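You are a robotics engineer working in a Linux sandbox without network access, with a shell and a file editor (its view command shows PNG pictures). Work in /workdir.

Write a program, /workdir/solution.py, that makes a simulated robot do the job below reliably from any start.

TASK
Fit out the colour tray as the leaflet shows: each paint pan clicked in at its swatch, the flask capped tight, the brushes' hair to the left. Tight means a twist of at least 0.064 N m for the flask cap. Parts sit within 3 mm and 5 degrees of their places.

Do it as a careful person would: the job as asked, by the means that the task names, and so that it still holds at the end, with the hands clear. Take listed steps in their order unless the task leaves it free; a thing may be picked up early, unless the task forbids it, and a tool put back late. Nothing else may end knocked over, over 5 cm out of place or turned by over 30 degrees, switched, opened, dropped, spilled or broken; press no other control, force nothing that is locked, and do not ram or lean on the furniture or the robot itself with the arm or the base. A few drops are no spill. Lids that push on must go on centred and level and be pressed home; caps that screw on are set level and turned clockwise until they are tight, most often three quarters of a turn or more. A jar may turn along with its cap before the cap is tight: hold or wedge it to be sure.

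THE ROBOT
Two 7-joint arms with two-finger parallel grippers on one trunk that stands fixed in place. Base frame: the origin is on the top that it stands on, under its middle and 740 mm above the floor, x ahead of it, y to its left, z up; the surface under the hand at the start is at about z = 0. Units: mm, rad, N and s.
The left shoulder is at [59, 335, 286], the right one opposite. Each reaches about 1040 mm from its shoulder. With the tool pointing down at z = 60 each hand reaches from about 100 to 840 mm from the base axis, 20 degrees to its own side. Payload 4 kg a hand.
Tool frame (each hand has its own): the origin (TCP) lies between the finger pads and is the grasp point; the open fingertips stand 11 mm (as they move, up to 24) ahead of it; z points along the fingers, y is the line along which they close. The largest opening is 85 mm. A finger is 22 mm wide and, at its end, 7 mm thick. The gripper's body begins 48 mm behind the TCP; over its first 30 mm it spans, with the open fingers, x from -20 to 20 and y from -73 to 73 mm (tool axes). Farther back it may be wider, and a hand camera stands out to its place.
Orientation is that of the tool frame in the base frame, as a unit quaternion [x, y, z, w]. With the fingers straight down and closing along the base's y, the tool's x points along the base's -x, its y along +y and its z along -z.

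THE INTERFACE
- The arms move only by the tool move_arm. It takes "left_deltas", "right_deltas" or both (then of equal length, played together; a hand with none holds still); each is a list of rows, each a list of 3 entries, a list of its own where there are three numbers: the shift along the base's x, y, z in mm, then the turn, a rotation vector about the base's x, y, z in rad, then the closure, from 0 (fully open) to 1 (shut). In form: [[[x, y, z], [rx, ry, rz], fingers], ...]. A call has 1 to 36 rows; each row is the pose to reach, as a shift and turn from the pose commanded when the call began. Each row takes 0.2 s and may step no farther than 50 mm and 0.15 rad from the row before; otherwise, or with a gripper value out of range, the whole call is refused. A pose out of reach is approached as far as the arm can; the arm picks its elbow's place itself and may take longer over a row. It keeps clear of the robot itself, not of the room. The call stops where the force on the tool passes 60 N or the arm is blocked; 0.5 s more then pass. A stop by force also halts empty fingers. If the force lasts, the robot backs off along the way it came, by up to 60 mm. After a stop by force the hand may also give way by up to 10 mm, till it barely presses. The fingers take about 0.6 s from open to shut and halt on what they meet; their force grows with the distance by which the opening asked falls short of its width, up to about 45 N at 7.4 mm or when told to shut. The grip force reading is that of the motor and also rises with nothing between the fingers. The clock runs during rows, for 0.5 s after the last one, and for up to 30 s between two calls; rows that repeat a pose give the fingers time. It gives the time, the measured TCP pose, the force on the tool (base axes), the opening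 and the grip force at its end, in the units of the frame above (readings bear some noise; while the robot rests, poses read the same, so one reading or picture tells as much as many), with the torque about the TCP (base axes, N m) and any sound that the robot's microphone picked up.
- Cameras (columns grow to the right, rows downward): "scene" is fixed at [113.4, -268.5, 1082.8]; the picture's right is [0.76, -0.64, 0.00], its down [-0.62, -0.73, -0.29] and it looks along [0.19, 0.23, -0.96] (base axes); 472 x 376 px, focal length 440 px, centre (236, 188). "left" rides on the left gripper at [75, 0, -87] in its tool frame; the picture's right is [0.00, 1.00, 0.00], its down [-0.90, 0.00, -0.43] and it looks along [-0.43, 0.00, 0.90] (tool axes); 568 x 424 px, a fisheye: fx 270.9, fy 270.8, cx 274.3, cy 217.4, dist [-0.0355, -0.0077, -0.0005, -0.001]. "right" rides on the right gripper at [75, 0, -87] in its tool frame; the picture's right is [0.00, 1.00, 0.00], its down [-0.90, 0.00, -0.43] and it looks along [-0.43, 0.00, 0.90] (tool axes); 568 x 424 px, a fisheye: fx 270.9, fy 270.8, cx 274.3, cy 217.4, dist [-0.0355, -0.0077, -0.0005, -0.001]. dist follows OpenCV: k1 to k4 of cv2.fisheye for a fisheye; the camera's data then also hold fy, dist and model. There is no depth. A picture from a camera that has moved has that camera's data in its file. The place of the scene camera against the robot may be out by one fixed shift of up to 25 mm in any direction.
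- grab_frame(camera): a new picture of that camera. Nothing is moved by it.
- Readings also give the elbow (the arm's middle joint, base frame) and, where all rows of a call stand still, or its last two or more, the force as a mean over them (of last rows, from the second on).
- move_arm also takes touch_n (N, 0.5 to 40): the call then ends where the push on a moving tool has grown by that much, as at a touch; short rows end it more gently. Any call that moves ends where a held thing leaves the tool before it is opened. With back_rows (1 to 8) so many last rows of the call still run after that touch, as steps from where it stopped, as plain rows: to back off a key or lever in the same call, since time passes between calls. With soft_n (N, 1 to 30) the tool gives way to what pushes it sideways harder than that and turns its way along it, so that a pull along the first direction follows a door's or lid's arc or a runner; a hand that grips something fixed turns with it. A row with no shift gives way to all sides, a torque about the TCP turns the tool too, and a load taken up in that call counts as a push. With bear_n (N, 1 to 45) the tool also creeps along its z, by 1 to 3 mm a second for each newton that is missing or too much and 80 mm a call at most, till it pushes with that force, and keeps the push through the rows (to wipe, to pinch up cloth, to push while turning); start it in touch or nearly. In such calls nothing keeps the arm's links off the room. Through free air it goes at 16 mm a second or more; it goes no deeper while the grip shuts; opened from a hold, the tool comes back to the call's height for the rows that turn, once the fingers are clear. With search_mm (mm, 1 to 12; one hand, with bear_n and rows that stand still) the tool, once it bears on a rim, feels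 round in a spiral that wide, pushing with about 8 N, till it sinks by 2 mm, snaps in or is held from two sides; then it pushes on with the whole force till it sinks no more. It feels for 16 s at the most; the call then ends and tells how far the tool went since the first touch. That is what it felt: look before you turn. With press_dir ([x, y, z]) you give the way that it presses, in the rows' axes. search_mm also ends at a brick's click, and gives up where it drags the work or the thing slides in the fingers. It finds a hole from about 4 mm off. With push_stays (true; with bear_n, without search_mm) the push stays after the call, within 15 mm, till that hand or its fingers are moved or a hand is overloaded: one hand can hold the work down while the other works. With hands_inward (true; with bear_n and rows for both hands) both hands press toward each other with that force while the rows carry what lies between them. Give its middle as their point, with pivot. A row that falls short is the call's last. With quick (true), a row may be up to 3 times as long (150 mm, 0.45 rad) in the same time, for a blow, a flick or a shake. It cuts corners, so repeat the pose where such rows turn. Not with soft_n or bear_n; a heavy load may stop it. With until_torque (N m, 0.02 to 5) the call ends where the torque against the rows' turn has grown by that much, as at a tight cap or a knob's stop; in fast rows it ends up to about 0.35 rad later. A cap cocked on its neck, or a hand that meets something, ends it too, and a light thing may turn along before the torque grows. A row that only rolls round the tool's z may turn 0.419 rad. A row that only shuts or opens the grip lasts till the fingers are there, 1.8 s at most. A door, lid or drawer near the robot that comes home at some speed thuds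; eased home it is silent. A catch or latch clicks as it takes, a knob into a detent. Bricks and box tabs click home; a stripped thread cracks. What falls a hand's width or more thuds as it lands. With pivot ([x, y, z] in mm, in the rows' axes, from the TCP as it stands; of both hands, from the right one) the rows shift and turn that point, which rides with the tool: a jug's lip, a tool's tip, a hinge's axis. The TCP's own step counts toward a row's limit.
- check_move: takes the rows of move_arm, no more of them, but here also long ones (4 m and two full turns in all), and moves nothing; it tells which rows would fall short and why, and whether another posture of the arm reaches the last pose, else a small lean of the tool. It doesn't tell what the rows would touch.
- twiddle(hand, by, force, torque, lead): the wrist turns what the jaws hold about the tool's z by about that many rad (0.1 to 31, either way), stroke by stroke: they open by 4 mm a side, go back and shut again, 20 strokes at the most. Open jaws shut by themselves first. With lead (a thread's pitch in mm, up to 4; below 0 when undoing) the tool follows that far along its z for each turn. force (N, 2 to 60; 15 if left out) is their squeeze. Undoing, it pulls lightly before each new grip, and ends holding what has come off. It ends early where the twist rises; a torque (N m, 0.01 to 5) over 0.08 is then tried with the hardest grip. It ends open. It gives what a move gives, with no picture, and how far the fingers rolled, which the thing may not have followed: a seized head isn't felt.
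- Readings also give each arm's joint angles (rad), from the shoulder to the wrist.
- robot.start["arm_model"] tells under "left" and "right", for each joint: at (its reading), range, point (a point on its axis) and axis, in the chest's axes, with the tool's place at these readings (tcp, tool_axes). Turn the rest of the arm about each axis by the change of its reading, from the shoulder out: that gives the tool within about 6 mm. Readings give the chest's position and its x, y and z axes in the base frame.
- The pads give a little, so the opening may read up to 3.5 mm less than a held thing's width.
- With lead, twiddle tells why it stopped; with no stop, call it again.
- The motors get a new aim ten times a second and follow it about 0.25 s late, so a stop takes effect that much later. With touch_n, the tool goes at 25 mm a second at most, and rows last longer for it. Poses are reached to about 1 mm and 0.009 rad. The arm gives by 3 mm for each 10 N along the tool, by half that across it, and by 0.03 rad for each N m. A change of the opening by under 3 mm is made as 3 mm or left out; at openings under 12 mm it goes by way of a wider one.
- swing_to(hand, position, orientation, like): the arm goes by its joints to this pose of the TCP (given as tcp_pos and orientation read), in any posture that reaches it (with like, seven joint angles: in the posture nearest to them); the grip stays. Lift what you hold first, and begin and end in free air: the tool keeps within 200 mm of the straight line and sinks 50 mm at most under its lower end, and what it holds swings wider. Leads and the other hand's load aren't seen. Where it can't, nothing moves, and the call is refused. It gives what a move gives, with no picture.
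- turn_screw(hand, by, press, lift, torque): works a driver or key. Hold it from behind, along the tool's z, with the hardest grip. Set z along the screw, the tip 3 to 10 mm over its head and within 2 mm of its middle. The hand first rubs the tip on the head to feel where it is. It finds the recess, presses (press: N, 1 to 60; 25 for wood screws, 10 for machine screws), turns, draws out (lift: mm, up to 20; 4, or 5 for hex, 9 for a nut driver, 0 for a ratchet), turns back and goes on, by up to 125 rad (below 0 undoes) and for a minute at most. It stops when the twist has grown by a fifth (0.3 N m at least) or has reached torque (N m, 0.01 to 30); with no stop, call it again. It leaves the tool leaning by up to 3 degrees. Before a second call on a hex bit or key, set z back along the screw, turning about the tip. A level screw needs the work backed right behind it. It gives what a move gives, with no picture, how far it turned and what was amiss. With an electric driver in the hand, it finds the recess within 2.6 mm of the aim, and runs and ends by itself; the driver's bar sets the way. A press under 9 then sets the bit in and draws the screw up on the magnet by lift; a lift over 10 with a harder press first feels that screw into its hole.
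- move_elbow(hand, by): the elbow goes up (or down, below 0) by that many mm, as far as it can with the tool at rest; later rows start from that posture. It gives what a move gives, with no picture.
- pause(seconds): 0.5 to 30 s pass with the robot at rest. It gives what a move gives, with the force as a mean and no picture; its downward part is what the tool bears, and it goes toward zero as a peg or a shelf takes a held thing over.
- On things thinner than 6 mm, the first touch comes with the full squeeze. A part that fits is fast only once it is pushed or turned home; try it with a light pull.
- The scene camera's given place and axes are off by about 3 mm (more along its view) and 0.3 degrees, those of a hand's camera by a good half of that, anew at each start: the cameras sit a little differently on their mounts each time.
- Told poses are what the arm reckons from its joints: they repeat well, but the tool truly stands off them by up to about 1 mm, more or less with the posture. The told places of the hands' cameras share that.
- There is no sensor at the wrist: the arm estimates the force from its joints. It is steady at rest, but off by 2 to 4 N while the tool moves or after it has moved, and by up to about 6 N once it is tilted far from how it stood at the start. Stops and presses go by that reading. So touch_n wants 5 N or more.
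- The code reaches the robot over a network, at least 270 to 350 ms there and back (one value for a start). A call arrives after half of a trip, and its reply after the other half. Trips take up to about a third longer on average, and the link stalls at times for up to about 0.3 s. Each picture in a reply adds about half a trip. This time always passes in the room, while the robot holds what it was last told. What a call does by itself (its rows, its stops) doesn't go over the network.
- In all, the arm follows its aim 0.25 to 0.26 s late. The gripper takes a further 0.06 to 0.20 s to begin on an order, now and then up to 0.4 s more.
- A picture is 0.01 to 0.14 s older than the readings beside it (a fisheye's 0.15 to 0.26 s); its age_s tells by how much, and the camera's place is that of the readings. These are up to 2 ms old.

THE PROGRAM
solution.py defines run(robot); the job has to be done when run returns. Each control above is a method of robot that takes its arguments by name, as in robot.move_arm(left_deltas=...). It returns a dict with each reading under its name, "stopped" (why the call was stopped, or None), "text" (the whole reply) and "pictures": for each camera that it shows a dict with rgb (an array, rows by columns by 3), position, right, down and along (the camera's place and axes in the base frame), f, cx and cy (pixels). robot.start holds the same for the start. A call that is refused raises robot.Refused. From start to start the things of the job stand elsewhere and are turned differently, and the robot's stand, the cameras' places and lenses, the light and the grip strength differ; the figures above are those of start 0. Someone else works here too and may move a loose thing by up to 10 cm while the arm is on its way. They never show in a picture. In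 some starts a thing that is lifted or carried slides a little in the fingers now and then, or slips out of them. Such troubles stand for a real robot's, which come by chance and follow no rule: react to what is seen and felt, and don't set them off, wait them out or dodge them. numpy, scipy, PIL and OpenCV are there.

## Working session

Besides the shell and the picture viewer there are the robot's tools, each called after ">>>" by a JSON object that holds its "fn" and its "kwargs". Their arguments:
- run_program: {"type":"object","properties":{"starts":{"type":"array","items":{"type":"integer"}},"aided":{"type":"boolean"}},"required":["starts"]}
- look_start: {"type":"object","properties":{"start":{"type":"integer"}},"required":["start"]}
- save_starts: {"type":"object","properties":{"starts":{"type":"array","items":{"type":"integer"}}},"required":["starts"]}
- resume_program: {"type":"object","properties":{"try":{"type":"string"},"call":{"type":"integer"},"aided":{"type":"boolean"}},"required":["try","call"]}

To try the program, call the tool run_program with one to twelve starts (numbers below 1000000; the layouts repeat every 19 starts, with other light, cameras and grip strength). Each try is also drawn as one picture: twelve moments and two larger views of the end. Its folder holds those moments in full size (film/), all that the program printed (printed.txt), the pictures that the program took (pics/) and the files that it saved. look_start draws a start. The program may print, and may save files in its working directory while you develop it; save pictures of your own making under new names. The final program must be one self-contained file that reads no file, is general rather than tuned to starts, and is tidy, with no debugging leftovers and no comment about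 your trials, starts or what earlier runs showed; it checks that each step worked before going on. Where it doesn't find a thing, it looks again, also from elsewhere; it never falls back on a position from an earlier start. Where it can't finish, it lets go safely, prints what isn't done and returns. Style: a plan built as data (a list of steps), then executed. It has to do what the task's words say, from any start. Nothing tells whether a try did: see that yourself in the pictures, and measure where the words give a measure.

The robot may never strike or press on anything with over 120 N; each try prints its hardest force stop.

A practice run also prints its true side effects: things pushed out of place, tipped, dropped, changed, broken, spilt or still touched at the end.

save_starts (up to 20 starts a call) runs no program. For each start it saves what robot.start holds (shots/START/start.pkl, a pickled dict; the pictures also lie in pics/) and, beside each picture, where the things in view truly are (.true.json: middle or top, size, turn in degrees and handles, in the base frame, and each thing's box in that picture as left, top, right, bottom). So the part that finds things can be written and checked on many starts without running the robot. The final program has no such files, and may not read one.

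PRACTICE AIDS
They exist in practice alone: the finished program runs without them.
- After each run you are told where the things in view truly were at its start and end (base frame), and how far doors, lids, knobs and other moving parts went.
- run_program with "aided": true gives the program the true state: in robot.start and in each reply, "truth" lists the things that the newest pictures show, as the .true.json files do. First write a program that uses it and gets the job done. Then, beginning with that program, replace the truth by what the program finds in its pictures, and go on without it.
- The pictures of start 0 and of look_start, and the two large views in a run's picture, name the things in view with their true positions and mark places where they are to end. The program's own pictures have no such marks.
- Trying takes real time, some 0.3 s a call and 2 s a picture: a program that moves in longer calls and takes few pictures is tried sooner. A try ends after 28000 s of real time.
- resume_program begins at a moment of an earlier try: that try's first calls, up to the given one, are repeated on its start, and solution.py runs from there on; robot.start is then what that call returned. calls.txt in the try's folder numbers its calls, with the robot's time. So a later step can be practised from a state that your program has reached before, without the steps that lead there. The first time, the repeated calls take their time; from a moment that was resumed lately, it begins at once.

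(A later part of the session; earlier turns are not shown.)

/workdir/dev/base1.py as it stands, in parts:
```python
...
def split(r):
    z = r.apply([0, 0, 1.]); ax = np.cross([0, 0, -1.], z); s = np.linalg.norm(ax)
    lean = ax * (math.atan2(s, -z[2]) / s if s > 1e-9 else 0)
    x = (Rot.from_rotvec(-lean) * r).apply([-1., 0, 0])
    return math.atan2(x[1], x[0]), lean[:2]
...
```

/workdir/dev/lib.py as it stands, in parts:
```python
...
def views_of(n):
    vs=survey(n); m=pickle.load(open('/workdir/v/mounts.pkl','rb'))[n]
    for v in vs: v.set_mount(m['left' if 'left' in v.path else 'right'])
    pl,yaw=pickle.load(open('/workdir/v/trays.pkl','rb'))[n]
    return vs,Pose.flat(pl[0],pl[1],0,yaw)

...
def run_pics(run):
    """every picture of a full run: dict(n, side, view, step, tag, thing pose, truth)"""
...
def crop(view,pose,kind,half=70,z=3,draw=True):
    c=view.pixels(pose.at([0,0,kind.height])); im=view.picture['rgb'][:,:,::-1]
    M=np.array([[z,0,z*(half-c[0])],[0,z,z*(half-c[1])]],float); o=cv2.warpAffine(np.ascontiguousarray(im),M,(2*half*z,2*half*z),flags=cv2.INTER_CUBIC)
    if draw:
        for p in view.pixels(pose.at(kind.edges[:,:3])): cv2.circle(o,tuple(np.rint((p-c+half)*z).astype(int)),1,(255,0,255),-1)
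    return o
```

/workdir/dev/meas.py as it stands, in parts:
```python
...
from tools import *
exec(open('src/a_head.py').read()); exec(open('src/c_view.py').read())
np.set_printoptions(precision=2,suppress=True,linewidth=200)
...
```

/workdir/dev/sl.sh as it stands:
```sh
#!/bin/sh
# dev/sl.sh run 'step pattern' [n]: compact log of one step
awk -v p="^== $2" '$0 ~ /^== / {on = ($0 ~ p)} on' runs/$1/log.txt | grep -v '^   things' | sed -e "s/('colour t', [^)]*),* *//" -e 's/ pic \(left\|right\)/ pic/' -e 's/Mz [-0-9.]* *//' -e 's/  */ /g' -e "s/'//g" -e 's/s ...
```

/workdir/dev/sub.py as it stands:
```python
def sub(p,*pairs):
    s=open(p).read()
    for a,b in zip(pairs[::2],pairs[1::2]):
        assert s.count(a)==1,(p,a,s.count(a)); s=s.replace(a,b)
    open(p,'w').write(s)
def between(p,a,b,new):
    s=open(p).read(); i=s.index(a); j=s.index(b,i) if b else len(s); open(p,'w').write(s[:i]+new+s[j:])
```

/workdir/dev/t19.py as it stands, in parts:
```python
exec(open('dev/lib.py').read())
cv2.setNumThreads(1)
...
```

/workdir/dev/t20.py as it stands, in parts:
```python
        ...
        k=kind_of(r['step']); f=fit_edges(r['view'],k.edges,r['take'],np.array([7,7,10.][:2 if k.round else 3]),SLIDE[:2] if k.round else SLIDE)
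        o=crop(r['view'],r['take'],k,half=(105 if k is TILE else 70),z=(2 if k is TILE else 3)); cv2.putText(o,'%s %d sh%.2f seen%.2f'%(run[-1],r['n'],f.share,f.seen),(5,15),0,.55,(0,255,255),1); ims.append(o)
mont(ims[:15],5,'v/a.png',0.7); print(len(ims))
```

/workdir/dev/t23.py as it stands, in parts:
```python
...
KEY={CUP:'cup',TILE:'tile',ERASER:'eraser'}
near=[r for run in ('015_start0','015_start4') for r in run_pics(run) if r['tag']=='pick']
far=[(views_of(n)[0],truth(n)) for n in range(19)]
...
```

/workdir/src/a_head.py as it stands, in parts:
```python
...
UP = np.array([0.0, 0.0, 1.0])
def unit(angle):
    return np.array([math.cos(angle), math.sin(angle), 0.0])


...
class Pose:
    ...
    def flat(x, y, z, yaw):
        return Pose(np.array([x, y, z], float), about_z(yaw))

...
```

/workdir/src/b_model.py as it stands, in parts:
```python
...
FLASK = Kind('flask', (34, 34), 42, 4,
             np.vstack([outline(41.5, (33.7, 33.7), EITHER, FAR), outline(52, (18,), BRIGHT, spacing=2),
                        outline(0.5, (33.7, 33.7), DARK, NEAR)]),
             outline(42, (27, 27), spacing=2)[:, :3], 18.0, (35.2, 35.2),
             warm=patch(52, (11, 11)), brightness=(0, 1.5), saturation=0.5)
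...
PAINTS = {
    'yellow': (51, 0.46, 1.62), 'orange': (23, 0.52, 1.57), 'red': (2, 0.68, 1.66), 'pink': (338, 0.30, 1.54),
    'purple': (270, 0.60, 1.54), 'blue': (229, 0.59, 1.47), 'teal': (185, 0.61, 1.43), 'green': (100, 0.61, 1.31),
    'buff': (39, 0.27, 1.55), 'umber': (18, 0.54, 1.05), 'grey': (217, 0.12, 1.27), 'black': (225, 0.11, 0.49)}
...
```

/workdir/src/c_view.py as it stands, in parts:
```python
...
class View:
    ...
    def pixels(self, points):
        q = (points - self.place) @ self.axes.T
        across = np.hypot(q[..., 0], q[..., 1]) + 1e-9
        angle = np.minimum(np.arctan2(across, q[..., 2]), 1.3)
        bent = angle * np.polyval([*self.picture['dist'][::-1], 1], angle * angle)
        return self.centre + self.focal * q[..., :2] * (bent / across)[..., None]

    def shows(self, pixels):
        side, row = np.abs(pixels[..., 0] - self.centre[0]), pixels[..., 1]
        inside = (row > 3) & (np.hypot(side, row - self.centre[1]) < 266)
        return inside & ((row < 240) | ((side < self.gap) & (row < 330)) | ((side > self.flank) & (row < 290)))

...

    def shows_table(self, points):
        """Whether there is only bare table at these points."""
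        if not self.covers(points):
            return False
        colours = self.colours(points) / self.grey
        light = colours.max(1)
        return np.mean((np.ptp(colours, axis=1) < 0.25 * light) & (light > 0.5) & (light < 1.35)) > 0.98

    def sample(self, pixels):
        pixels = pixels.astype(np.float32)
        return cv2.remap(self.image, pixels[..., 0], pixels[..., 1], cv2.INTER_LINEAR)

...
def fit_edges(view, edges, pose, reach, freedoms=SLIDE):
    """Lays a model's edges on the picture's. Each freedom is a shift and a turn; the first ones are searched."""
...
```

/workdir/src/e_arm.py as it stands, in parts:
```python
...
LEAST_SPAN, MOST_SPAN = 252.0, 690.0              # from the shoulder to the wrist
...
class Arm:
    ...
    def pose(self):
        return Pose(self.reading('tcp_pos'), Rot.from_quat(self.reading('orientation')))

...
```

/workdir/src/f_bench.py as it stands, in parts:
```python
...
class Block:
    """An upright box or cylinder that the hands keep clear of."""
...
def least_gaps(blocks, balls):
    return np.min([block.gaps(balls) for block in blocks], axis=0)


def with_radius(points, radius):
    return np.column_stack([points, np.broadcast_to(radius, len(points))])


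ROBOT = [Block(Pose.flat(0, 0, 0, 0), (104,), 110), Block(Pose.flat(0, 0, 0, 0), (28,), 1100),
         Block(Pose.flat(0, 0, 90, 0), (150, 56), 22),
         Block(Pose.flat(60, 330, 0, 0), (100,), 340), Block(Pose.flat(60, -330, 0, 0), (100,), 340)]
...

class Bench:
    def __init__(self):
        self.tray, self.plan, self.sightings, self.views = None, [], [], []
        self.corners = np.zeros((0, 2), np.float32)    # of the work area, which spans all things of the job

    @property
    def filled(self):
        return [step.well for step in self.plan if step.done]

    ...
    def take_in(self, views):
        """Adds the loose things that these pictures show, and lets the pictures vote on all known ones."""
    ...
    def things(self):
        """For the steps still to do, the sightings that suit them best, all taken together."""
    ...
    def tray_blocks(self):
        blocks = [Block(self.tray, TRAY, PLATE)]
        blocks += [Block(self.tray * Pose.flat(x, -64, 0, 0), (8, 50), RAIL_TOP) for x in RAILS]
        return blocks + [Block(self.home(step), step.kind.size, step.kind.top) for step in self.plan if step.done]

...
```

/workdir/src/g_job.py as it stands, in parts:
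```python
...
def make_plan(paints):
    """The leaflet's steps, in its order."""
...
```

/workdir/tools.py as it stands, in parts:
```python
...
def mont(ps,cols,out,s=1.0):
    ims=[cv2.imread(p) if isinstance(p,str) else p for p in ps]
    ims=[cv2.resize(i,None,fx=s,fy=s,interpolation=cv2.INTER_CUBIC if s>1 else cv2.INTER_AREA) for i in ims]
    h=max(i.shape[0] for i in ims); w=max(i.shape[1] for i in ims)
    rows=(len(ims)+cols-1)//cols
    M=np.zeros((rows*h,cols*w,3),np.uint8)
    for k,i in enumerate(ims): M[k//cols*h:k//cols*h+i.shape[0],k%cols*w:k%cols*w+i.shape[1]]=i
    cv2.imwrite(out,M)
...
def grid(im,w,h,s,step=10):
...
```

>>> {"fn": "run_program", "kwargs": {"starts": [12,5], "aided": true}}

```text
start 12: the program ran to its end; ended at 1080 s after 552 calls; force stops 0; side effects: frame leaflet was pushed out of place; tf nut1 was pushed out of place; picture: runs/016_start12/film.png
truly, at the start (base frame, mm): colour tray middle [242.0, -96.0, 17.0], turned -90.0 degrees; square water flask middle [-27.0, -106.0, 26.0], turned -45.0 degrees; brass dipper cup middle [301.0, -319.0, 14.0], turned -92.0 degrees; brass dipper cup middle [484.0, -338.0, 14.0], turned 24.0 degrees; putty eraser middle [407.0, -242.0, 8.0], turned 77.0 degrees; china mixing tile middle [132.0, -494.0, 8.0], turned 26.0 degrees; red pocket brush middle [410.0, -80.0, 16.0], turned -91.0 degrees; blue pocket brush middle [373.0, -79.0, 16.0], turned -91.0 degrees; yellow paint pan middle [374.0, 81.0, 6.0], turned 103.0 degrees; orange paint pan middle [-1.0, 218.0, 6.0], turned 139.0 degrees; red paint pan middle [277.0, 189.0, 6.0], turned -80.0 degrees; pink paint pan middle [169.0, 126.0, 6.0], turned -143.0 degrees; purple paint pan middle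 [447.0, 249.0, 6.0], turned -59.0 degrees; blue paint pan middle [99.0, 82.0, 6.0], turned 108.0 degrees; teal paint pan middle [155.0, 211.0, 6.0], turned 28.0 degrees; green paint pan middle [361.0, 203.0, 6.0], turned 70.0 degrees
truly, at the end (base frame, mm): colour tray middle [236.0, -87.0, 17.0], turned -90.0 degrees; square water flask middle [-27.0, -106.0, 26.0], turned -45.0 degrees; brass dipper cup middle [239.0, -209.0, 28.0], turned 68.0 degrees; brass dipper cup middle [297.0, -209.0, 28.0], turned 47.0 degrees; putty eraser middle [239.0, -150.0, 22.0], turned -90.0 degrees; china mixing tile middle [177.0, -181.0, 22.0], turned 90.0 degrees; red pocket brush middle [186.0, -33.0, 29.0], turned -90.0 degrees; blue pocket brush middle [157.0, -35.0, 29.0], turned -90.0 degrees; yellow paint pan middle [290.0, 45.0, 20.0], turned 90.0 degrees; orange paint pan middle [290.0, 16.0, 20.0], turned 90.0 degrees; red paint pan middle [291.0, -13.0, 20.0], turned -89.0 degrees; pink paint pan middle [291.0, -42.0, 20.0], turned 90.0 degrees; purple paint pan middle [291.0, -71.0, 20.0], turned -90.0 degrees; blue paint pan middle [291.0, -100.0, 20.0], turned 90.0 degrees; teal paint pan middle [236.0, 45.0, 20.0], turned -91.0 degrees; green paint pan middle [236.0, 16.0, 20.0], turned 91.0 degrees
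black pan: it does not go in
mixing tile: the right hand did not arrive: stopped in row 4 (right hand): the held thing left the tool; the commanded pose is now the measured one
flask: no hand can take it
flask: no hand can take it
flask: no hand can take it
flask: no hand can take it
flask: no hand can take it
flask: no hand can take it
flask: no hand can take it
flask: no hand can take it
flask cap: the cap does not come tight
flask cap: it is not where it was seen
flask cap: the cap does not come tight
flask cap: it was not found
not done: ['flask', 'flask cap']

start 5: the program ran to its end; ended at 903 s after 495 calls; force stops 0; side effects: none; picture: runs/016_start5/film.png
truly, at the start (base frame, mm): colour tray middle [238.0, -30.0, 17.0], turned -90.0 degrees; square water flask middle [12.0, -111.0, 26.0], turned -174.0 degrees; brass dipper cup middle [411.0, -358.0, 14.0], turned 147.0 degrees; brass dipper cup middle [150.0, -458.0, 14.0], turned 155.0 degrees; putty eraser middle [199.0, -253.0, 8.0], turned 41.0 degrees; china mixing tile middle [296.0, -339.0, 8.0], turned 92.0 degrees; red pocket brush middle [411.0, -61.0, 16.0], turned -93.0 degrees; blue pocket brush middle [374.0, -59.0, 16.0], turned -93.0 degrees; yellow paint pan middle [346.0, 208.0, 6.0], turned -105.0 degrees; orange paint pan middle [-11.0, 280.0, 6.0], turned 132.0 degrees; red paint pan middle [400.0, 106.0, 6.0], turned 160.0 degrees; pink paint pan middle [96.0, 177.0, 6.0], turned -120.0 degrees; purple paint pan middle [485.0, 292.0, 6.0], turned 60.0 degrees; blue paint pan middle [156.0, 178.0, 6.0], turned -100.0 degrees; teal paint pan middle [217.0, 229.0, 6.0], turned 23.0 degrees; green paint pan middle [241.0, 286.0, 6.0], turned 147.0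 degrees
truly, at the end (base frame, mm): colour tray middle [238.0, -30.0, 17.0], turned -90.0 degrees; square water flask middle [298.0, -92.0, 40.0], turned -90.0 degrees; brass dipper cup middle [240.0, -153.0, 28.0], turned -168.0 degrees; brass dipper cup middle [341.0, -380.0, 14.0], turned -175.0 degrees; putty eraser middle [240.0, -93.0, 22.0], turned 90.0 degrees; china mixing tile middle [400.0, 148.0, 8.0], turned -151.0 degrees; red pocket brush middle [188.0, 23.0, 29.0], turned -90.0 degrees; blue pocket brush middle [159.0, 23.0, 29.0], turned -90.0 degrees; yellow paint pan middle [293.0, 102.0, 20.0], turned -90.0 degrees; orange paint pan middle [534.0, 340.0, 6.0], turned 152.0 degrees; red paint pan middle [293.0, 44.0, 20.0], turned 90.0 degrees; pink paint pan middle [293.0, 15.0, 20.0], turned 90.0 degrees; purple paint pan middle [293.0, -14.0, 20.0], turned 90.0 degrees; blue paint pan middle [293.0, -43.0, 20.0], turned -91.0 degrees; teal paint pan middle [239.0, 102.0, 20.0], turned -90.0 degrees; green paint pan middle [239.0, 73.0, 20.0], turned 91.0 degrees
orange pan: there is no room to set it down
orange pan: there is no room to set it down
mixing tile: the right hand did not arrive: out of reach
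mixing tile: the right hand did not arrive: out of reach
back cup: no hand can take it
back cup: the right hand did not arrive: out of reach
front cup: the right hand did not arrive: out of reach
flask: it is not where it was seen
flask: it is not where it was seen
flask: it is not where it was seen
flask cap: the left hand did not arrive: out of reach
flask cap: the left hand did not arrive: out of reach
flask cap: it is not where it was seen
flask cap: it is not where it was seen
flask cap: it is not where it was seen
flask cap: it is not where it was seen
flask cap: it is not where it was seen
flask cap: it is not where it was seen
not done: ['orange pan', 'mixing tile', 'back cup', 'flask cap']
```

```bash
cd /workdir && python dev/sum.py 016
```

```text
016_start12 ['flask -24,-105 q77/1?', '[]'] survey 38s | yellow 26s l P 0.1 | orange 33s l>-36 l P -0.0 | red 14s l 0.2 | pink 25s r S -0.3 | purple 20s l P 0.1 | blue 17s l S 0.2 | teal 35s l>-23 l P -0.2 | green 23s l S -0.1 | buff 16s l P -0.5 #132 heard: pop | umber 19s l S 0.2 | grey 34s l>-23 l P 0.2 | black 82s l P P FAIL#171:-0.0 P P FAIL#177:0.1 S P P FAIL#184:0.1 P P FAIL#190:0.2 !#191 it does not go in! look l P 0.1 | eraser 23s r -0.2 | mixing tile 57s r>-36 STOP#226 the held thing left the tool  !#226 the right hand did not arrive: stopped in row 4 (right hand): the held! look r>-42 l -0.1 | back cup 20s r -0.3 | front cup 46s r>-8 l S -0.8 | flask 30s !#279 no hand can take it! look !#283 no hand can take it! look !#287 no hand can take it! look !#291 no hand can take it! look !#295 no hand can take it! look !#299 no hand can take it! look !#303 no hand can take it! look !#307 no hand can take it! look | flask cap 472s l>-30 l T0.000 T0.010 T-0.010 T-0.020 !#358 the cap does not come tight! look look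 look l>-30 !#369 it is not where it was seen! look look look look look look look look look look look look look look look look look look look look look look look look look look look r T0.000 T0.000 T0.000 T0.000 !#470 the cap does not come tight! look look look look look look look look look look look look look look look look look look look look look look look look look look look !#529 it was not found! | red brush 22s l -0.7 | blue brush 18s l -0.9 !#552 ['flask', 'flask cap']! | cpu 71
016_start5 ['[]'] survey 38s | yellow 28s l S 0.0 | orange 13s l>-30 !#38 there is no room to set it down! !#51 there is no room to set it down! | red 29s r P -0.0 | pink 57s r>-8 r P P FAIL#94:0.0 P P FAIL#100:-0.2 P P FAIL#106:-0.1 1.2 | purple 22s l #114 heard: thud P -0.0 | blue 37s l>-16 l P 0.0 | teal 26s r S -0.1 | green 19s r S -0.1 | buff 18s r S -0.0 | umber 19s r P 0.2 | grey 37s r>-16 r S 0.1 | black 16s r P 0.1 | eraser 31s r>-16 r -0.2 | mixing tile 17s r>-23 !#239 the right hand did not arrive: out of reach! !#242 the right hand did not arrive: out of reach! | back cup 10s !#242 no hand can take it! !#257 the right hand did not arrive: out of reach! | front cup 55s r !#259 the right hand did not arrive: out of reach! look r>-23 r 0.1 | flask 67s r>-36 !#287 it is not where it was seen! look r>-30 !#294 it is not where it was seen! look r>-42 !#301 it is not where it was seen! look l>-23 l 0.3 | flask cap 316s l>-36 !#332 the left hand did not arrive: out of reach! look l !#342 the left hand did not arrive: out of reach! look l !#348 it is not where it was seen! look l !#355 it is not where it was seen! look l !#363 it is not where it was seen! look look look l !#376 it is not where it was seen! look look look look look look look look look look look look look look look look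 look look look look look look look look look look look l>-16 !#462 it is not where it was seen! look look l !#471 it is not where it was seen! look | red brush 19s l -0.6 | blue brush 20s l -0.7 !#495 ['orange pan', 'mixing tile', 'back cup', 'flask cap']! | cpu 98
```

```bash
cd /workdir
export W=190; dev/sl.sh 016_start5 orange | sed -n '2,9p;19,24p'; dev/sl.sh 016_start5 pink | grep -A7 'FAIL\|#8[0-9] pic' | sed -n '1,9p'; dev/sl.sh 016_start5 pink | tail -4; dev/sl.sh 016_start5 mixing; dev/sl.sh 016_start12 'flask cpu' | sed -n '2,6p'; dev/sl.sh 016_start12 black | sed -n '7,13p'; grep -n 'pop\|thud' runs/016*/log.txt | cut -c1-230
```

```text
 take [-12.4 280.7 0. ] 128.1 q0.83 2 left w 19 lean -30 staged
#35 70.9 l 16 [-21.4 273.1 50.2] [ 38.1 -30.1] w 34.9 F [ 0.2 -0.1 4.1] 
#36 pic [(orange p, [-11.0, 280.0, 6.0], 132.0, 0)]
 sight ([-10.6 279.8 0. ] 132.0, share 0.91, array([51., 22., 25.]))
#37 73.2 l 2 {touch_n: 12} [-19.2 271.7 27.1] [ 42.4 -30.1] w 34.9 F [-0.7 -0.4 2.6] 
#38 74.6 l 1 [-19.3 271.7 27.2] [ 42.3 -30.1] w 18.9 F [-0.7 -0.6 2.9] 
#39 check left hand would fall short: row 7, 8, 9, 10, 11 (row 7: the arm would meet the robots body; short by 6.0 mm and 0.035 rad; another posture of the arm reaches the last pose)
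#40 check left hand would fall short: row 7, 8, 9, 10, 11, 12, 13, 14 (row 7: the arm would meet the robots body; short by 24.0 mm and 0.07 rad; another posture of the arm reaches the last p
#50 check left hand would fall short: row 8, 9 (row 8: the arm would meet the robots body; short by 35.0 mm and 0.035 rad; another posture of the arm reaches the last pose)
!! orange pan: there is no room to set it down
#51 80.4 l 1 [-19.3 271.7 41.9] [ 42.3 -30. ] w 18.9 F [-0.1 -2.3 0.9] 
#52 check left hand would fall short: row 7, 8, 9, 10, 11 (row 7: the arm would meet the robots body; short by 6.0 mm and 0.035 rad; another posture of the arm reaches the last pose)
#53 check left hand would fall short: row 7, 8, 9, 10, 11, 12, 13, 14, 15 (row 7: the arm would meet the robots body; short by 24.0 mm and 0.07 rad; another posture of the arm reaches the la
#54 check left hand would fall short: row 7, 8, 9, 10, 11, 12, 13, 14, 15, 16, 17, 18, 19, 20, 21, 22, 23 (row 7: the arm would meet the robots body; short by 24.0 mm and 0.07 rad; another p
#87 pic [(pink pai, [300.0, 201.0, 6.0], -150.0, 0)]
 sight ([299.9 201. 0. ] 30.2, share 1.00, array([ 40., -18., 24.]))
#88 132.1 r 2 {touch_n: 12} [300. 200.8 28.3] [-149.9 0.3] w 46.1 F [-1.3 1.7 0.4] 
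#89 134.1 r 1 [299.9 200.8 28.5] [-150. 0.3] w 29.9 F [-1.4 1.6 0.6] 
#90 138.5 r 18 [292.4 15.1 67.7] [90. -0.2] w 29.9 F [-1.6 1.2 0. ] 
#91 pic [(pink pai, [293.0, 15.0, 45.0], 91.0, 1)]
 tray True share 0.99 seen 0.53 dz -0.1
 held [ 0.1 0. 28.5] -> [ 0.1 0. 28.5] part at [292.4 15. 39.2] -90.0 tray [237.5 -30. 0. ] -89.9
 held [ 0.1 0. 28.5] -> [ 0.1 0. 28.5] part at [291.8 15.1 38.5] -90.0 tray [237.3 -29.6 0. ] -89.8
#110 165.8 r 2 {touch_n: 8} [292.1 15.8 43.7] [-270. 0.3] w 29.9 F [ 0.3 0.2 -6.8] row 2: touch [heard: snap]
 seat True above 1.2 off [-0. 0.1]
#111 167.9 r 2 [292.4 16.1 81.3] [-269.9 -0.3] w 40.8 F [-0.7 1.3 -1.3] 
== mixing tile cpu 25
 take [ 295. -338.2 0. ] 92.1 q1.06 3 right w 48 lean -23 staged
#234 399.7 r 12 [ 294.9 -330.2 51.2] [-88. -23.4] w 64.4 F [-1.2 0.5 1.3] 
#235 pic [(china mi, [296.0, -339.0, 8.0], 92.0, 0)]
 sight ([ 295.2 -338.7 0. ] 91.9, share 0.65, array([-3., -3., 25.]))
#236 402.0 r 2 {touch_n: 12} [ 294.9 -330.5 25.4] [-88. -22.9] w 64.4 F [-1.3 0.8 1. ] 
#237 404.0 r 1 [ 294.9 -330.5 25.7] [-88.1 -22.9] w 47.9 F [-1.5 1. 0.9] 
#239 409.6 r 20 [434. 238.9 60. ] [ 30. -23.2] w 47.9 F [-2.5 -1.9 16.6] 
!! mixing tile: the right hand did not arrive: out of reach
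#240 410.6 r 1 [432. 236.5 60.3] [ 29.9 -22.9] w 47.9 F [-1.4 0.2 -1.8] 
#242 413.0 r 4 [434.6 237.4 59.6] [ 29.8 -23.4] w 47.9 F [-3. -1.6 15.3] 
!! mixing tile: the right hand did not arrive: out of reach
#280 check left hand would fall short: row 8, 9, 10, 11, 12, 13, 14, 15, 16, 17, 18, 19, 20, 21, 22, 23, 24, 25, 26, 27, 28, 29, 30, 31, 32, 33 (row 8: the arm would meet the robots body; sh
!! flask: no hand can take it
#281 537.9 l 1 [ 238.2 -209.4 82.5] [-90.2 -0.2] w 57.7 F [ 0.8 -0.6 0.6] 
#282 539.1 l 1 [ 238.6 -209.6 110.1] [-90.2 -0.3] w 57.7 F [ 0.5 -0.7 0.9] 
#283 540.7 l 4 [ 238.8 -209.1 210.8] [-90.2 -0.3] w 85.1 F [0.7 0.1 0.8] 
#166 314.6 l 1 [324.1 111.7 28.6] [82.8 -0.1] w 30.0 F [2. 1.2 0.4] 
#167 317.7 l 11 [ 242.1 -107.1 67.5] [89.8 0. ] w 30.0 F [ 0.5 -1.2 1.2] 
#168 pic []
 tray True share 0.98 seen 0.55 dz -0.1
 held [ 0.3 0. 28.6] -> [ 0.3 0. 28.6] part at [ 242. -107.4 38.9] -90.2 tray [240.8 -94.5 0. ] -89.9
#169 320.5 l 2 {touch_n: 8} [ 241.9 -108.1 43.9] [-269.7 -0. ] w 30.0 F [ 1.2 -0.6 3. ] row 2: touch 
#170 321.9 l 3 {bear_n: 20} [ 242.1 -108.4 42.6] [-269.7 0.2] w 30.0 F [-0.2 2.2 18.1] 
runs/016_start12/log.txt:185:#132 253.2 l 2  [241.4 -20.1  71.4] [-269.8    0. ] w 40.7 F [-0.2 -0.4  0.2] Mz -0.24  ['heard: pop']
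runs/016_start5/log.txt:151:#114 176.8 l 19  [484.7 292.3  51.7] [58.2 -0.1] w 46.1 F [0.5 0.8 3.5] Mz 0.16  ['heard: thud']
```

```bash
cd /workdir && export W=150; grep -A5 '^#9[234] ' runs/016_start5/log.txt | grep '^#9[2-5]' | sort -u | sed 's/  */ /g' | cut -c1-190; grep '^#13[012] \|^#17[1-6] ' runs/016_start12/log.txt | sed 's/  */ /g' | cut -c1-190;  grep -h '^#2[89][0-9] check' runs/016_start12/log.txt | head -2 | cut -c1-260; grep -c . runs/016_start5/log.txt; grep '^#11[2-4] ' runs/016_start5/log.txt | sed 's/  */ /g' | cut -c1-170
```

```text
#92 141.3 r 2 {'touch_n': 8} [292.6 15.1 43.9] [90. -0.2] w 29.9 F [-0.3 0.7 1.2] Mz 0.11 stopped in row 2 (right hand): touch 
#93 142.7 r 3 {'bear_n': 20} [292.9 15.5 42.5] [90. -0.2] w 29.9 F [-2.9 -2.6 19.4] Mz 0.13 
#94 144.1 r 3 {'bear_n': 30} [292.9 15.5 42.5] [90. -0.2] w 29.9 F [-4.6 -5.2 30.8] Mz 0.13 
#95 145.1 r 1 [292.8 15.6 44.1] [90. -0.2] w 29.9 F [-0.3 1.7 0.2] Mz -0.08 
#130 249.3 l 2 {'touch_n': 8} [241.5 -20.5 44. ] [-269.7 0.1] w 30.0 F [ 0.7 -0.1 4.8] Mz 0.04 stopped in row 2 (left hand): touch 
#131 250.7 l 3 {'bear_n': 20} [241.6 -20.4 42.6] [-269.8 -0.1] w 30.0 F [-0.7 3.3 19.8] Mz 0.06 ['heard: snap']
#132 253.2 l 2 [241.4 -20.1 71.4] [-269.8 0. ] w 40.7 F [-0.2 -0.4 0.2] Mz -0.24 ['heard: pop']
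#171 323.3 l 3 {'bear_n': 30} [ 242.1 -108.4 42.6] [-269.7 0. ] w 30.0 F [-0.6 6.5 30.4] Mz -0.17 
#172 324.5 l 1 [ 241.9 -108. 44.2] [-269.7 -0. ] w 30.0 F [ 1.6 -1.1 1.8] Mz -0.29 
#173 326.6 l 6 [ 242.1 -106.3 66.9] [-269.7 0.2] w 30.0 F [ 1.4 -0.3 0.8] Mz -0.08 
#174 pic left [('colour t', [241.0, -95.0, 17.0], -90.0, 0)]
#175 329.4 l 2 {'touch_n': 8} [ 242. -108.2 43.9] [89.8 0. ] w 30.0 F [1.9 0.3 2.1] Mz -0.11 stopped in row 2 (left hand): touch 
#176 330.8 l 3 {'bear_n': 20} [ 242.2 -108. 42.7] [89.8 0.2] w 30.0 F [ 0.7 4.3 19.4] Mz -0.13 
#280 check left hand would fall short: row 8, 9, 10, 11, 12, 13, 14, 15, 16, 17, 18, 19, 20, 21, 22, 23, 24, 25, 26, 27, 28, 29, 30, 31, 32, 33 (row 8: the arm would meet the robot's body; short by 19.0 mm and 0
#285 check left hand would fall short: row 5, 6, 7, 8, 9, 10, 11, 12, 13, 14, 15, 16, 17, 18, 19, 20, 21, 22, 23, 24, 25, 26, 27, 28, 29, 30, 31 (row 5: the arm would meet the other arm; short by 3.0 mm and 0.01
675
#112 171.8 r 15 [ 409.7 -330.6 450.9] [34.1 0.1] w 40.8 F [0.8 1.2 0.7] Mz 0.02 
#114 176.8 l 19 [484.7 292.3 51.7] [58.2 -0.1] w 46.1 F [0.5 0.8 3.5] Mz 0.16 ['heard: thud']
```

```bash
cd /workdir && python - <<'EOF'
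import sys; sys.path.insert(0,'.')
from tools import *
a=cv2.imread('runs/016_start12/film.png')[600:1000,60:580]; b=cv2.imread('runs/016_start5/film.png')[600:1000,60:580]
f=sorted(glob.glob('runs/016_start12/film/*'))[0]
mont([cv2.imread(f),a,b],3,'v/a.png')
EOF
```

```text
(no output)
```

View /workdir/v/a.png

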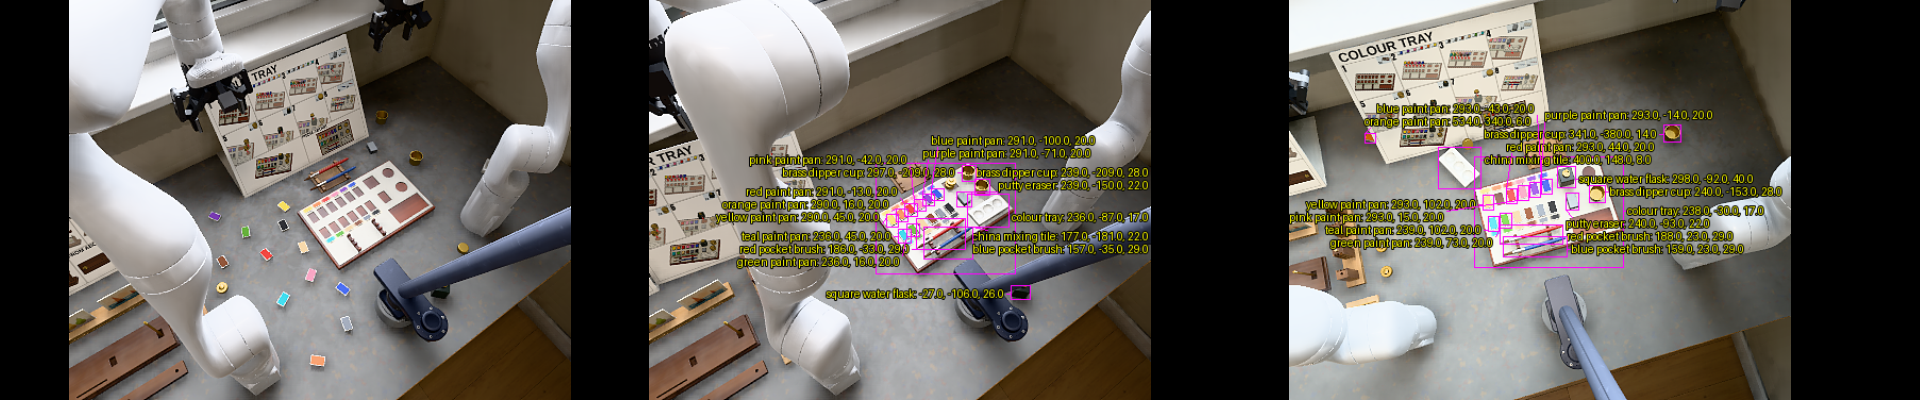

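```bash
cd /workdir
export W=130; dev/sl.sh 016_start12 mixing | grep -v 'pic\|tray' | sed -n '12,24p'; python - <<'EOF'
import sys; sys.path.insert(0,'/workdir')
from tools import *
fs=sorted(glob.glob('/workdir/runs/016_start12/film/*'))
ims=[]
for f in fs[3:11]:
    i=cv2.imread(f); cv2.putText(i,f.split('_')[-1],(5,30),0,1,(0,0,255),2); ims.append(i)
mont(ims,4,'/workdir/v/a.png',0.55)
EOF
```

```text
 take [ 134.3 -494.4 0. ] 27.8 q0.90 1 right w 48 lean -42 staged
#232 432.1 r 7 [ 146.4 -488. 50.3] [-152.2 -42. ] w 64.4 F [-0.5 -0.3 1.2] 
 sight ([ 132.8 -494.3 0. ] 27.9, share 0.81, array([-2., -1., 25.]))
#234 434.6 r 2 {touch_n: 12} [ 145.9 -488. 24.5] [-152.2 -42. ] w 64.4 F [-0.1 -1. 2.3] 
#235 436.3 r 1 [ 145.9 -488. 24.8] [-152.2 -42. ] w 48.1 F [-0.5 -1.1 2.7] 
#237 444.1 r 30 [345.2 159.9 44.2] [ -0.2 -41.8] w 48.1 F [-0.7 -0.1 1.8] 
#238 446.1 r 1 {touch_n: 6} [346.1 160.6 25.2] [ -0.3 -41.9] w 48.1 F [-1.1 0.9 3.1] row 1: touch 
#239 447.5 r 2 [346. 160.1 60.4] [ -0.1 -41.8] w 59.2 F [-2.3 1.8 0.7] 
#240 452.5 r 20 [ 409.6 -330.1 450.6] [-80.9 -0. ] w 59.2 F [0. 0.2 0.5] 
 take [360. 160. 0.] 180.0 q1.05 2 left w 48 lean 0 direct
#242 456.2 l 13 [360. 159.2 53.5] [-180. -0.2] w 63.6 F [ 0.9 -0.6 1.1] 
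 sight ([360. 159.4 0. ] 179.9, share 0.83, array([-2., -1., 25.]))
#244 458.6 l 2 {touch_n: 12} [359.7 160.1 27.7] [-180. 0.1] w 63.6 F [-0.5 -0.5 3.3] 
```

View /workdir/v/a.png

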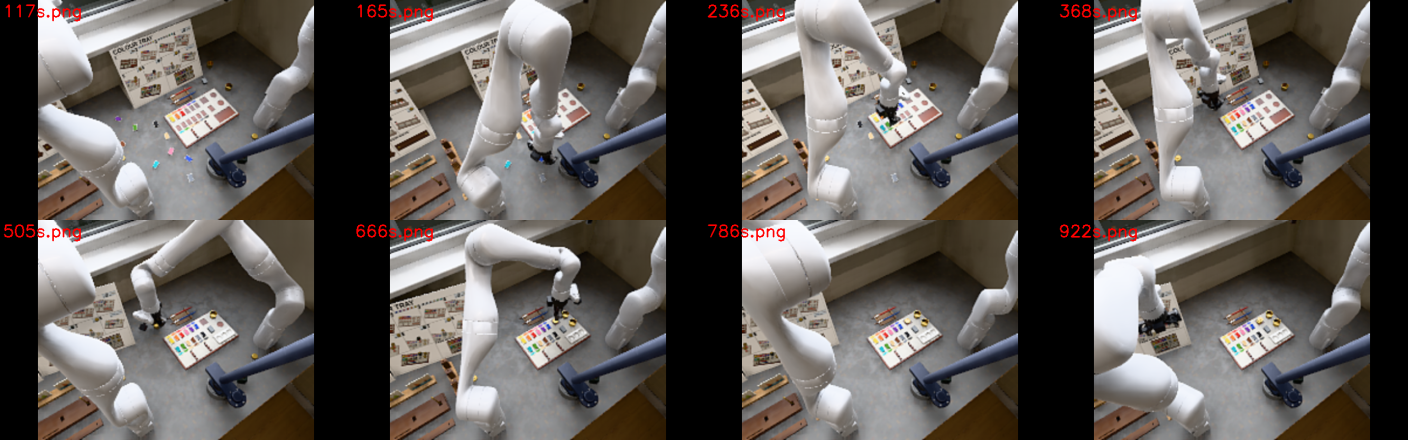

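```bash
cd /workdir
cat > dev/t24.py <<'EOF'
exec(open('dev/lib.py').read())
cv2.setNumThreads(1)
def table_map(views):
    x,y=np.meshgrid(np.arange(-250,850,5.),np.arange(-800,800,5.),indexing='ij'); P=np.dstack([x,y,0*x]); yes=0; no=0; rgb=0
    for v in views:
        px=v.pixels(P); d=np.linalg.norm(P-v.place,axis=2); w=v.shows(px)*(d<750)*(300/d)**2; c=v.sample(px)/v.grey; light=c.max(2)
        t=(np.ptp(c,axis=2)<0.13*light)&(light>0.4)&(light<1.4); yes=yes+w*t; no=no+w*~t; rgb=rgb+w[...,None]*c
    return yes/(yes+no+1e-6),rgb/(yes+no+1e-6)[...,None]
ims=[]
sets=[(r[4:],[p['view'] for p in run_pics(r) if p['step'] is None]) for r in ('015_start0','015_start4','016_start12','016_start5')]+[(str(n),views_of(n)[0]) for n in (1,2,7,10)]
for name,vs in sets:
    m,rgb=table_map(vs); a=np.clip(rgb*120,0,255).astype(np.uint8)[::-1,::-1,::-1]; b=cv2.cvtColor((m*255).astype(np.uint8)[::-1,::-1].copy(),cv2.COLOR_GRAY2BGR)
    o=np.vstack([a,b]).copy(); cv2.putText(o,name,(5,15),0,.5,(0,255,255),1); ims.append(o)
mont(ims,4,'v/a.png')
EOF
timeout 300 python dev/t24.py
```

```text
(no output)
```

View /workdir/v/a.png

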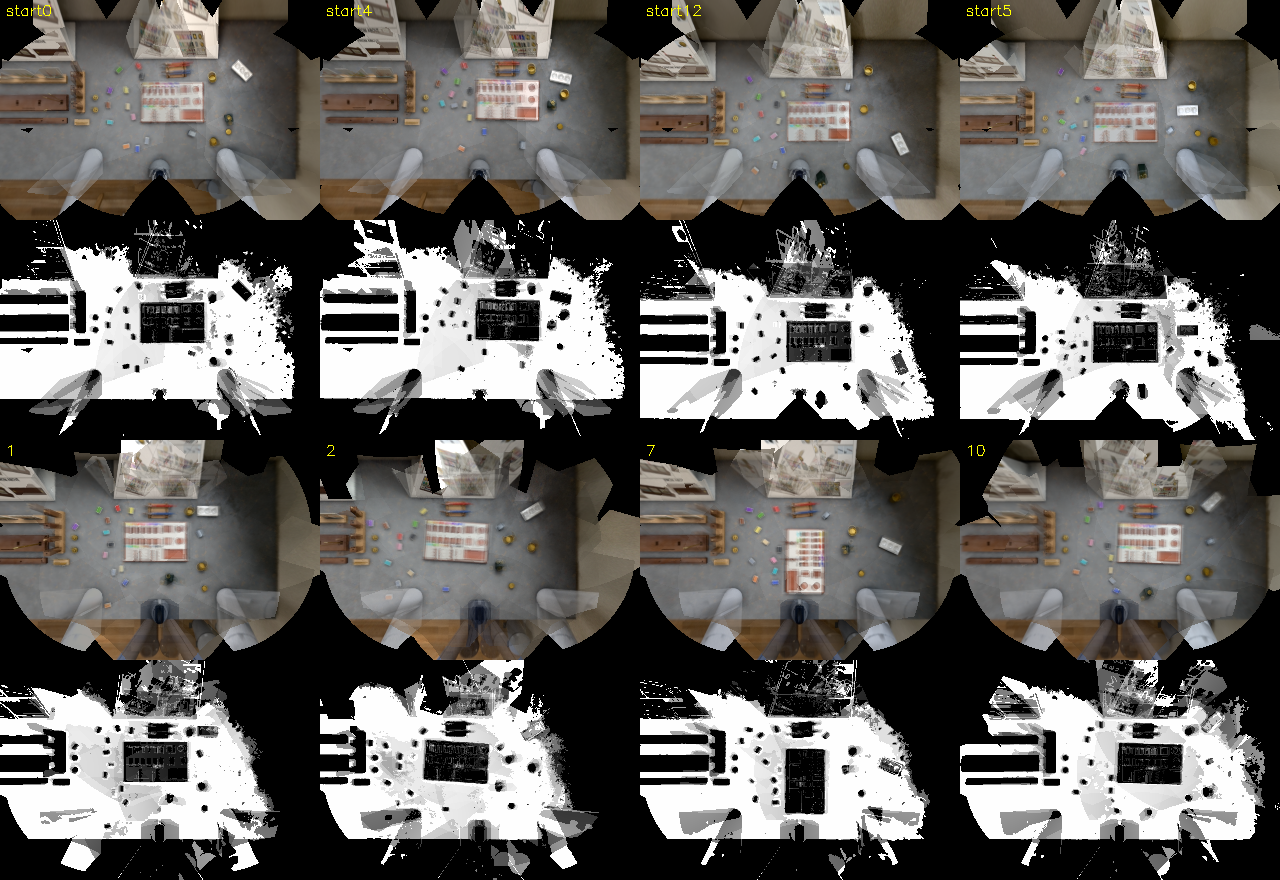

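```bash
cd /workdir && python - <<'EOF'
exec(open('dev/sub.py').read())
between('src/c_view.py','    def shows_table(','    def sample(','')
sub('src/f_bench.py','class Bench:','''class Chart:
    """Where the table is bare, and where leaflets, walls or other large things stand."""
    STEP, CORNER = 5.0, np.array([-400.0, -900.0])

    def __init__(self, views, blocks):
        """The blocks are the things of the job; their places count as bare."""
        cells = self.CORNER + self.STEP * np.moveaxis(np.indices((260, 360)), 0, 2)
        points, votes = np.dstack([cells, np.zeros(cells.shape[:2])]), 0
        for view in views:
            pixels, distance = view.pixels(points), np.linalg.norm(points - view.place, axis=2)
            colours = view.sample(pixels) / view.grey
            light = colours.max(2)
            grey = (np.ptp(colours, axis=2) < np.where(light < 0.85, 0.21, 0.13) * light) & (light > 0.3) & (light < 1.4)
            votes = votes + (2 * grey - 1) * view.shows(pixels) * (distance < 750) / distance ** 2
        known = least_gaps(blocks + ROBOT, with_radius(points.reshape(-1, 3) + 12 * UP, 14)).reshape(votes.shape) < 0
        bare = self.wide_parts(~self.wide_parts((votes <= 0) & ~known, 15), 15)
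        behind = cells[:, 0, 0] < 0
        free = ~self.wide_parts(~bare, 110)
        free[behind] |= free[behind.sum()]
        self.to_clutter, self.to_tall = self.distances(bare), self.distances(free)

    def wide_parts(self, mask, width):
        disc = cv2.getStructuringElement(cv2.MORPH_ELLIPSE, (int(width / self.STEP) | 1,) * 2)
        return cv2.morphologyEx(mask.astype(np.uint8), cv2.MORPH_OPEN, disc) > 0

    def distances(self, mask):
        """To the edge of the mask; below 0 outside it."""
        inner, outer = (cv2.distanceTransform(side.astype(np.uint8), cv2.DIST_L2, 5) for side in (mask, ~mask))
        return self.STEP * (inner - outer)

    def read(self, grid, points):
        cells = np.clip(np.rint((points[:, :2] - self.CORNER) / self.STEP).astype(int), 0, np.array(grid.shape) - 1)
        return grid[cells[:, 0], cells[:, 1]]

    def room(self, points):
        """How far the bare table reaches round each point."""
        return self.read(self.to_clutter, points)

    def gaps(self, balls):
        """To the tall things, of which those ahead lean back, and to clutter, which is taken to be low."""
        back = np.clip(0.55 * balls[:, 2:3], 0, 150) * unit(0)
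        tall = np.maximum(self.read(self.to_tall, balls), self.read(self.to_tall, balls[:, :3] - back))
        return tall - balls[:, 3], np.maximum(self.room(balls), balls[:, 2] - 40) - balls[:, 3]


class Bench:''')
EOF
cat > dev/t24.py <<'EOF'
exec(open('dev/lib.py').read())
cv2.setNumThreads(1)
ims=[]
sets=[(r[4:],[p['view'] for p in run_pics(r) if p['step'] is None],views_of(int(r[9:]))[1]) for r in ('015_start0','015_start4','016_start12','016_start5')]+[(str(n),*views_of(n)) for n in (1,2,7,10,9,13,15,16)]
for name,vs,tray in sets:
    B=Bench(); B.tray=tray; B.plan=make_plan(list(PAINTS)); B.take_in(vs); t=time.process_time()
    C=Chart(vs,B.tray_blocks()+[Block(Pose.flat(*o.pose.place[:2],0,o.pose.yaw),o.kind.size,20) for o in B.things().values()]); t=time.process_time()-t
    x,y=np.meshgrid(np.arange(-400,900,5.),np.arange(-900,900,5.),indexing='ij'); P=np.dstack([x,y,0*x]); rgb=0; W=1e-9
    for v in vs: px=v.pixels(P); d=np.linalg.norm(P-v.place,axis=2); w=v.shows(px)*(300/d)**4; rgb=rgb+w[...,None]*v.sample(px)/v.grey; W=W+w
    a=np.clip(rgb/W[...,None]*130,0,255).astype(np.uint8)[...,::-1].copy()
    for m,c in ((C.to_clutter>0,(0,255,0)),(C.to_tall>0,(0,0,255))): cv2.drawContours(a,cv2.findContours(m.astype(np.uint8),cv2.RETR_LIST,cv2.CHAIN_APPROX_NONE)[0],-1,c,1)
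    o=a[::-1,::-1][20:-30,20:-10].copy(); cv2.putText(o,name+' %.1f'%t,(5,15),0,.5,(0,255,255),1); ims.append(o)
mont(ims,4,'v/a.png',1.1)
ims=[]
for r in run_pics('016_start5'):
    if r['tag']=='pick' and r['step']=='flask':
        f=fit_edges(r['view'],FLASK.edges,r['take'],np.array([7,7,10.])); o=crop(r['view'],r['take'],FLASK,80,2); cv2.putText(o,'%d sh%.2f seen%.2f'%(r['n'],f.share,f.seen),(5,15),0,.55,(0,255,255),1); ims.append(o)
mont([cv2.imread('v/a.png'),np.hstack(ims[:4])],1,'v/b.png'); b=cv2.imread('v/b.png'); cv2.imwrite('v/b.png',b[:b.shape[0]//2+320])
EOF
timeout 500 python dev/t24.py
```

```text
(no output)
```

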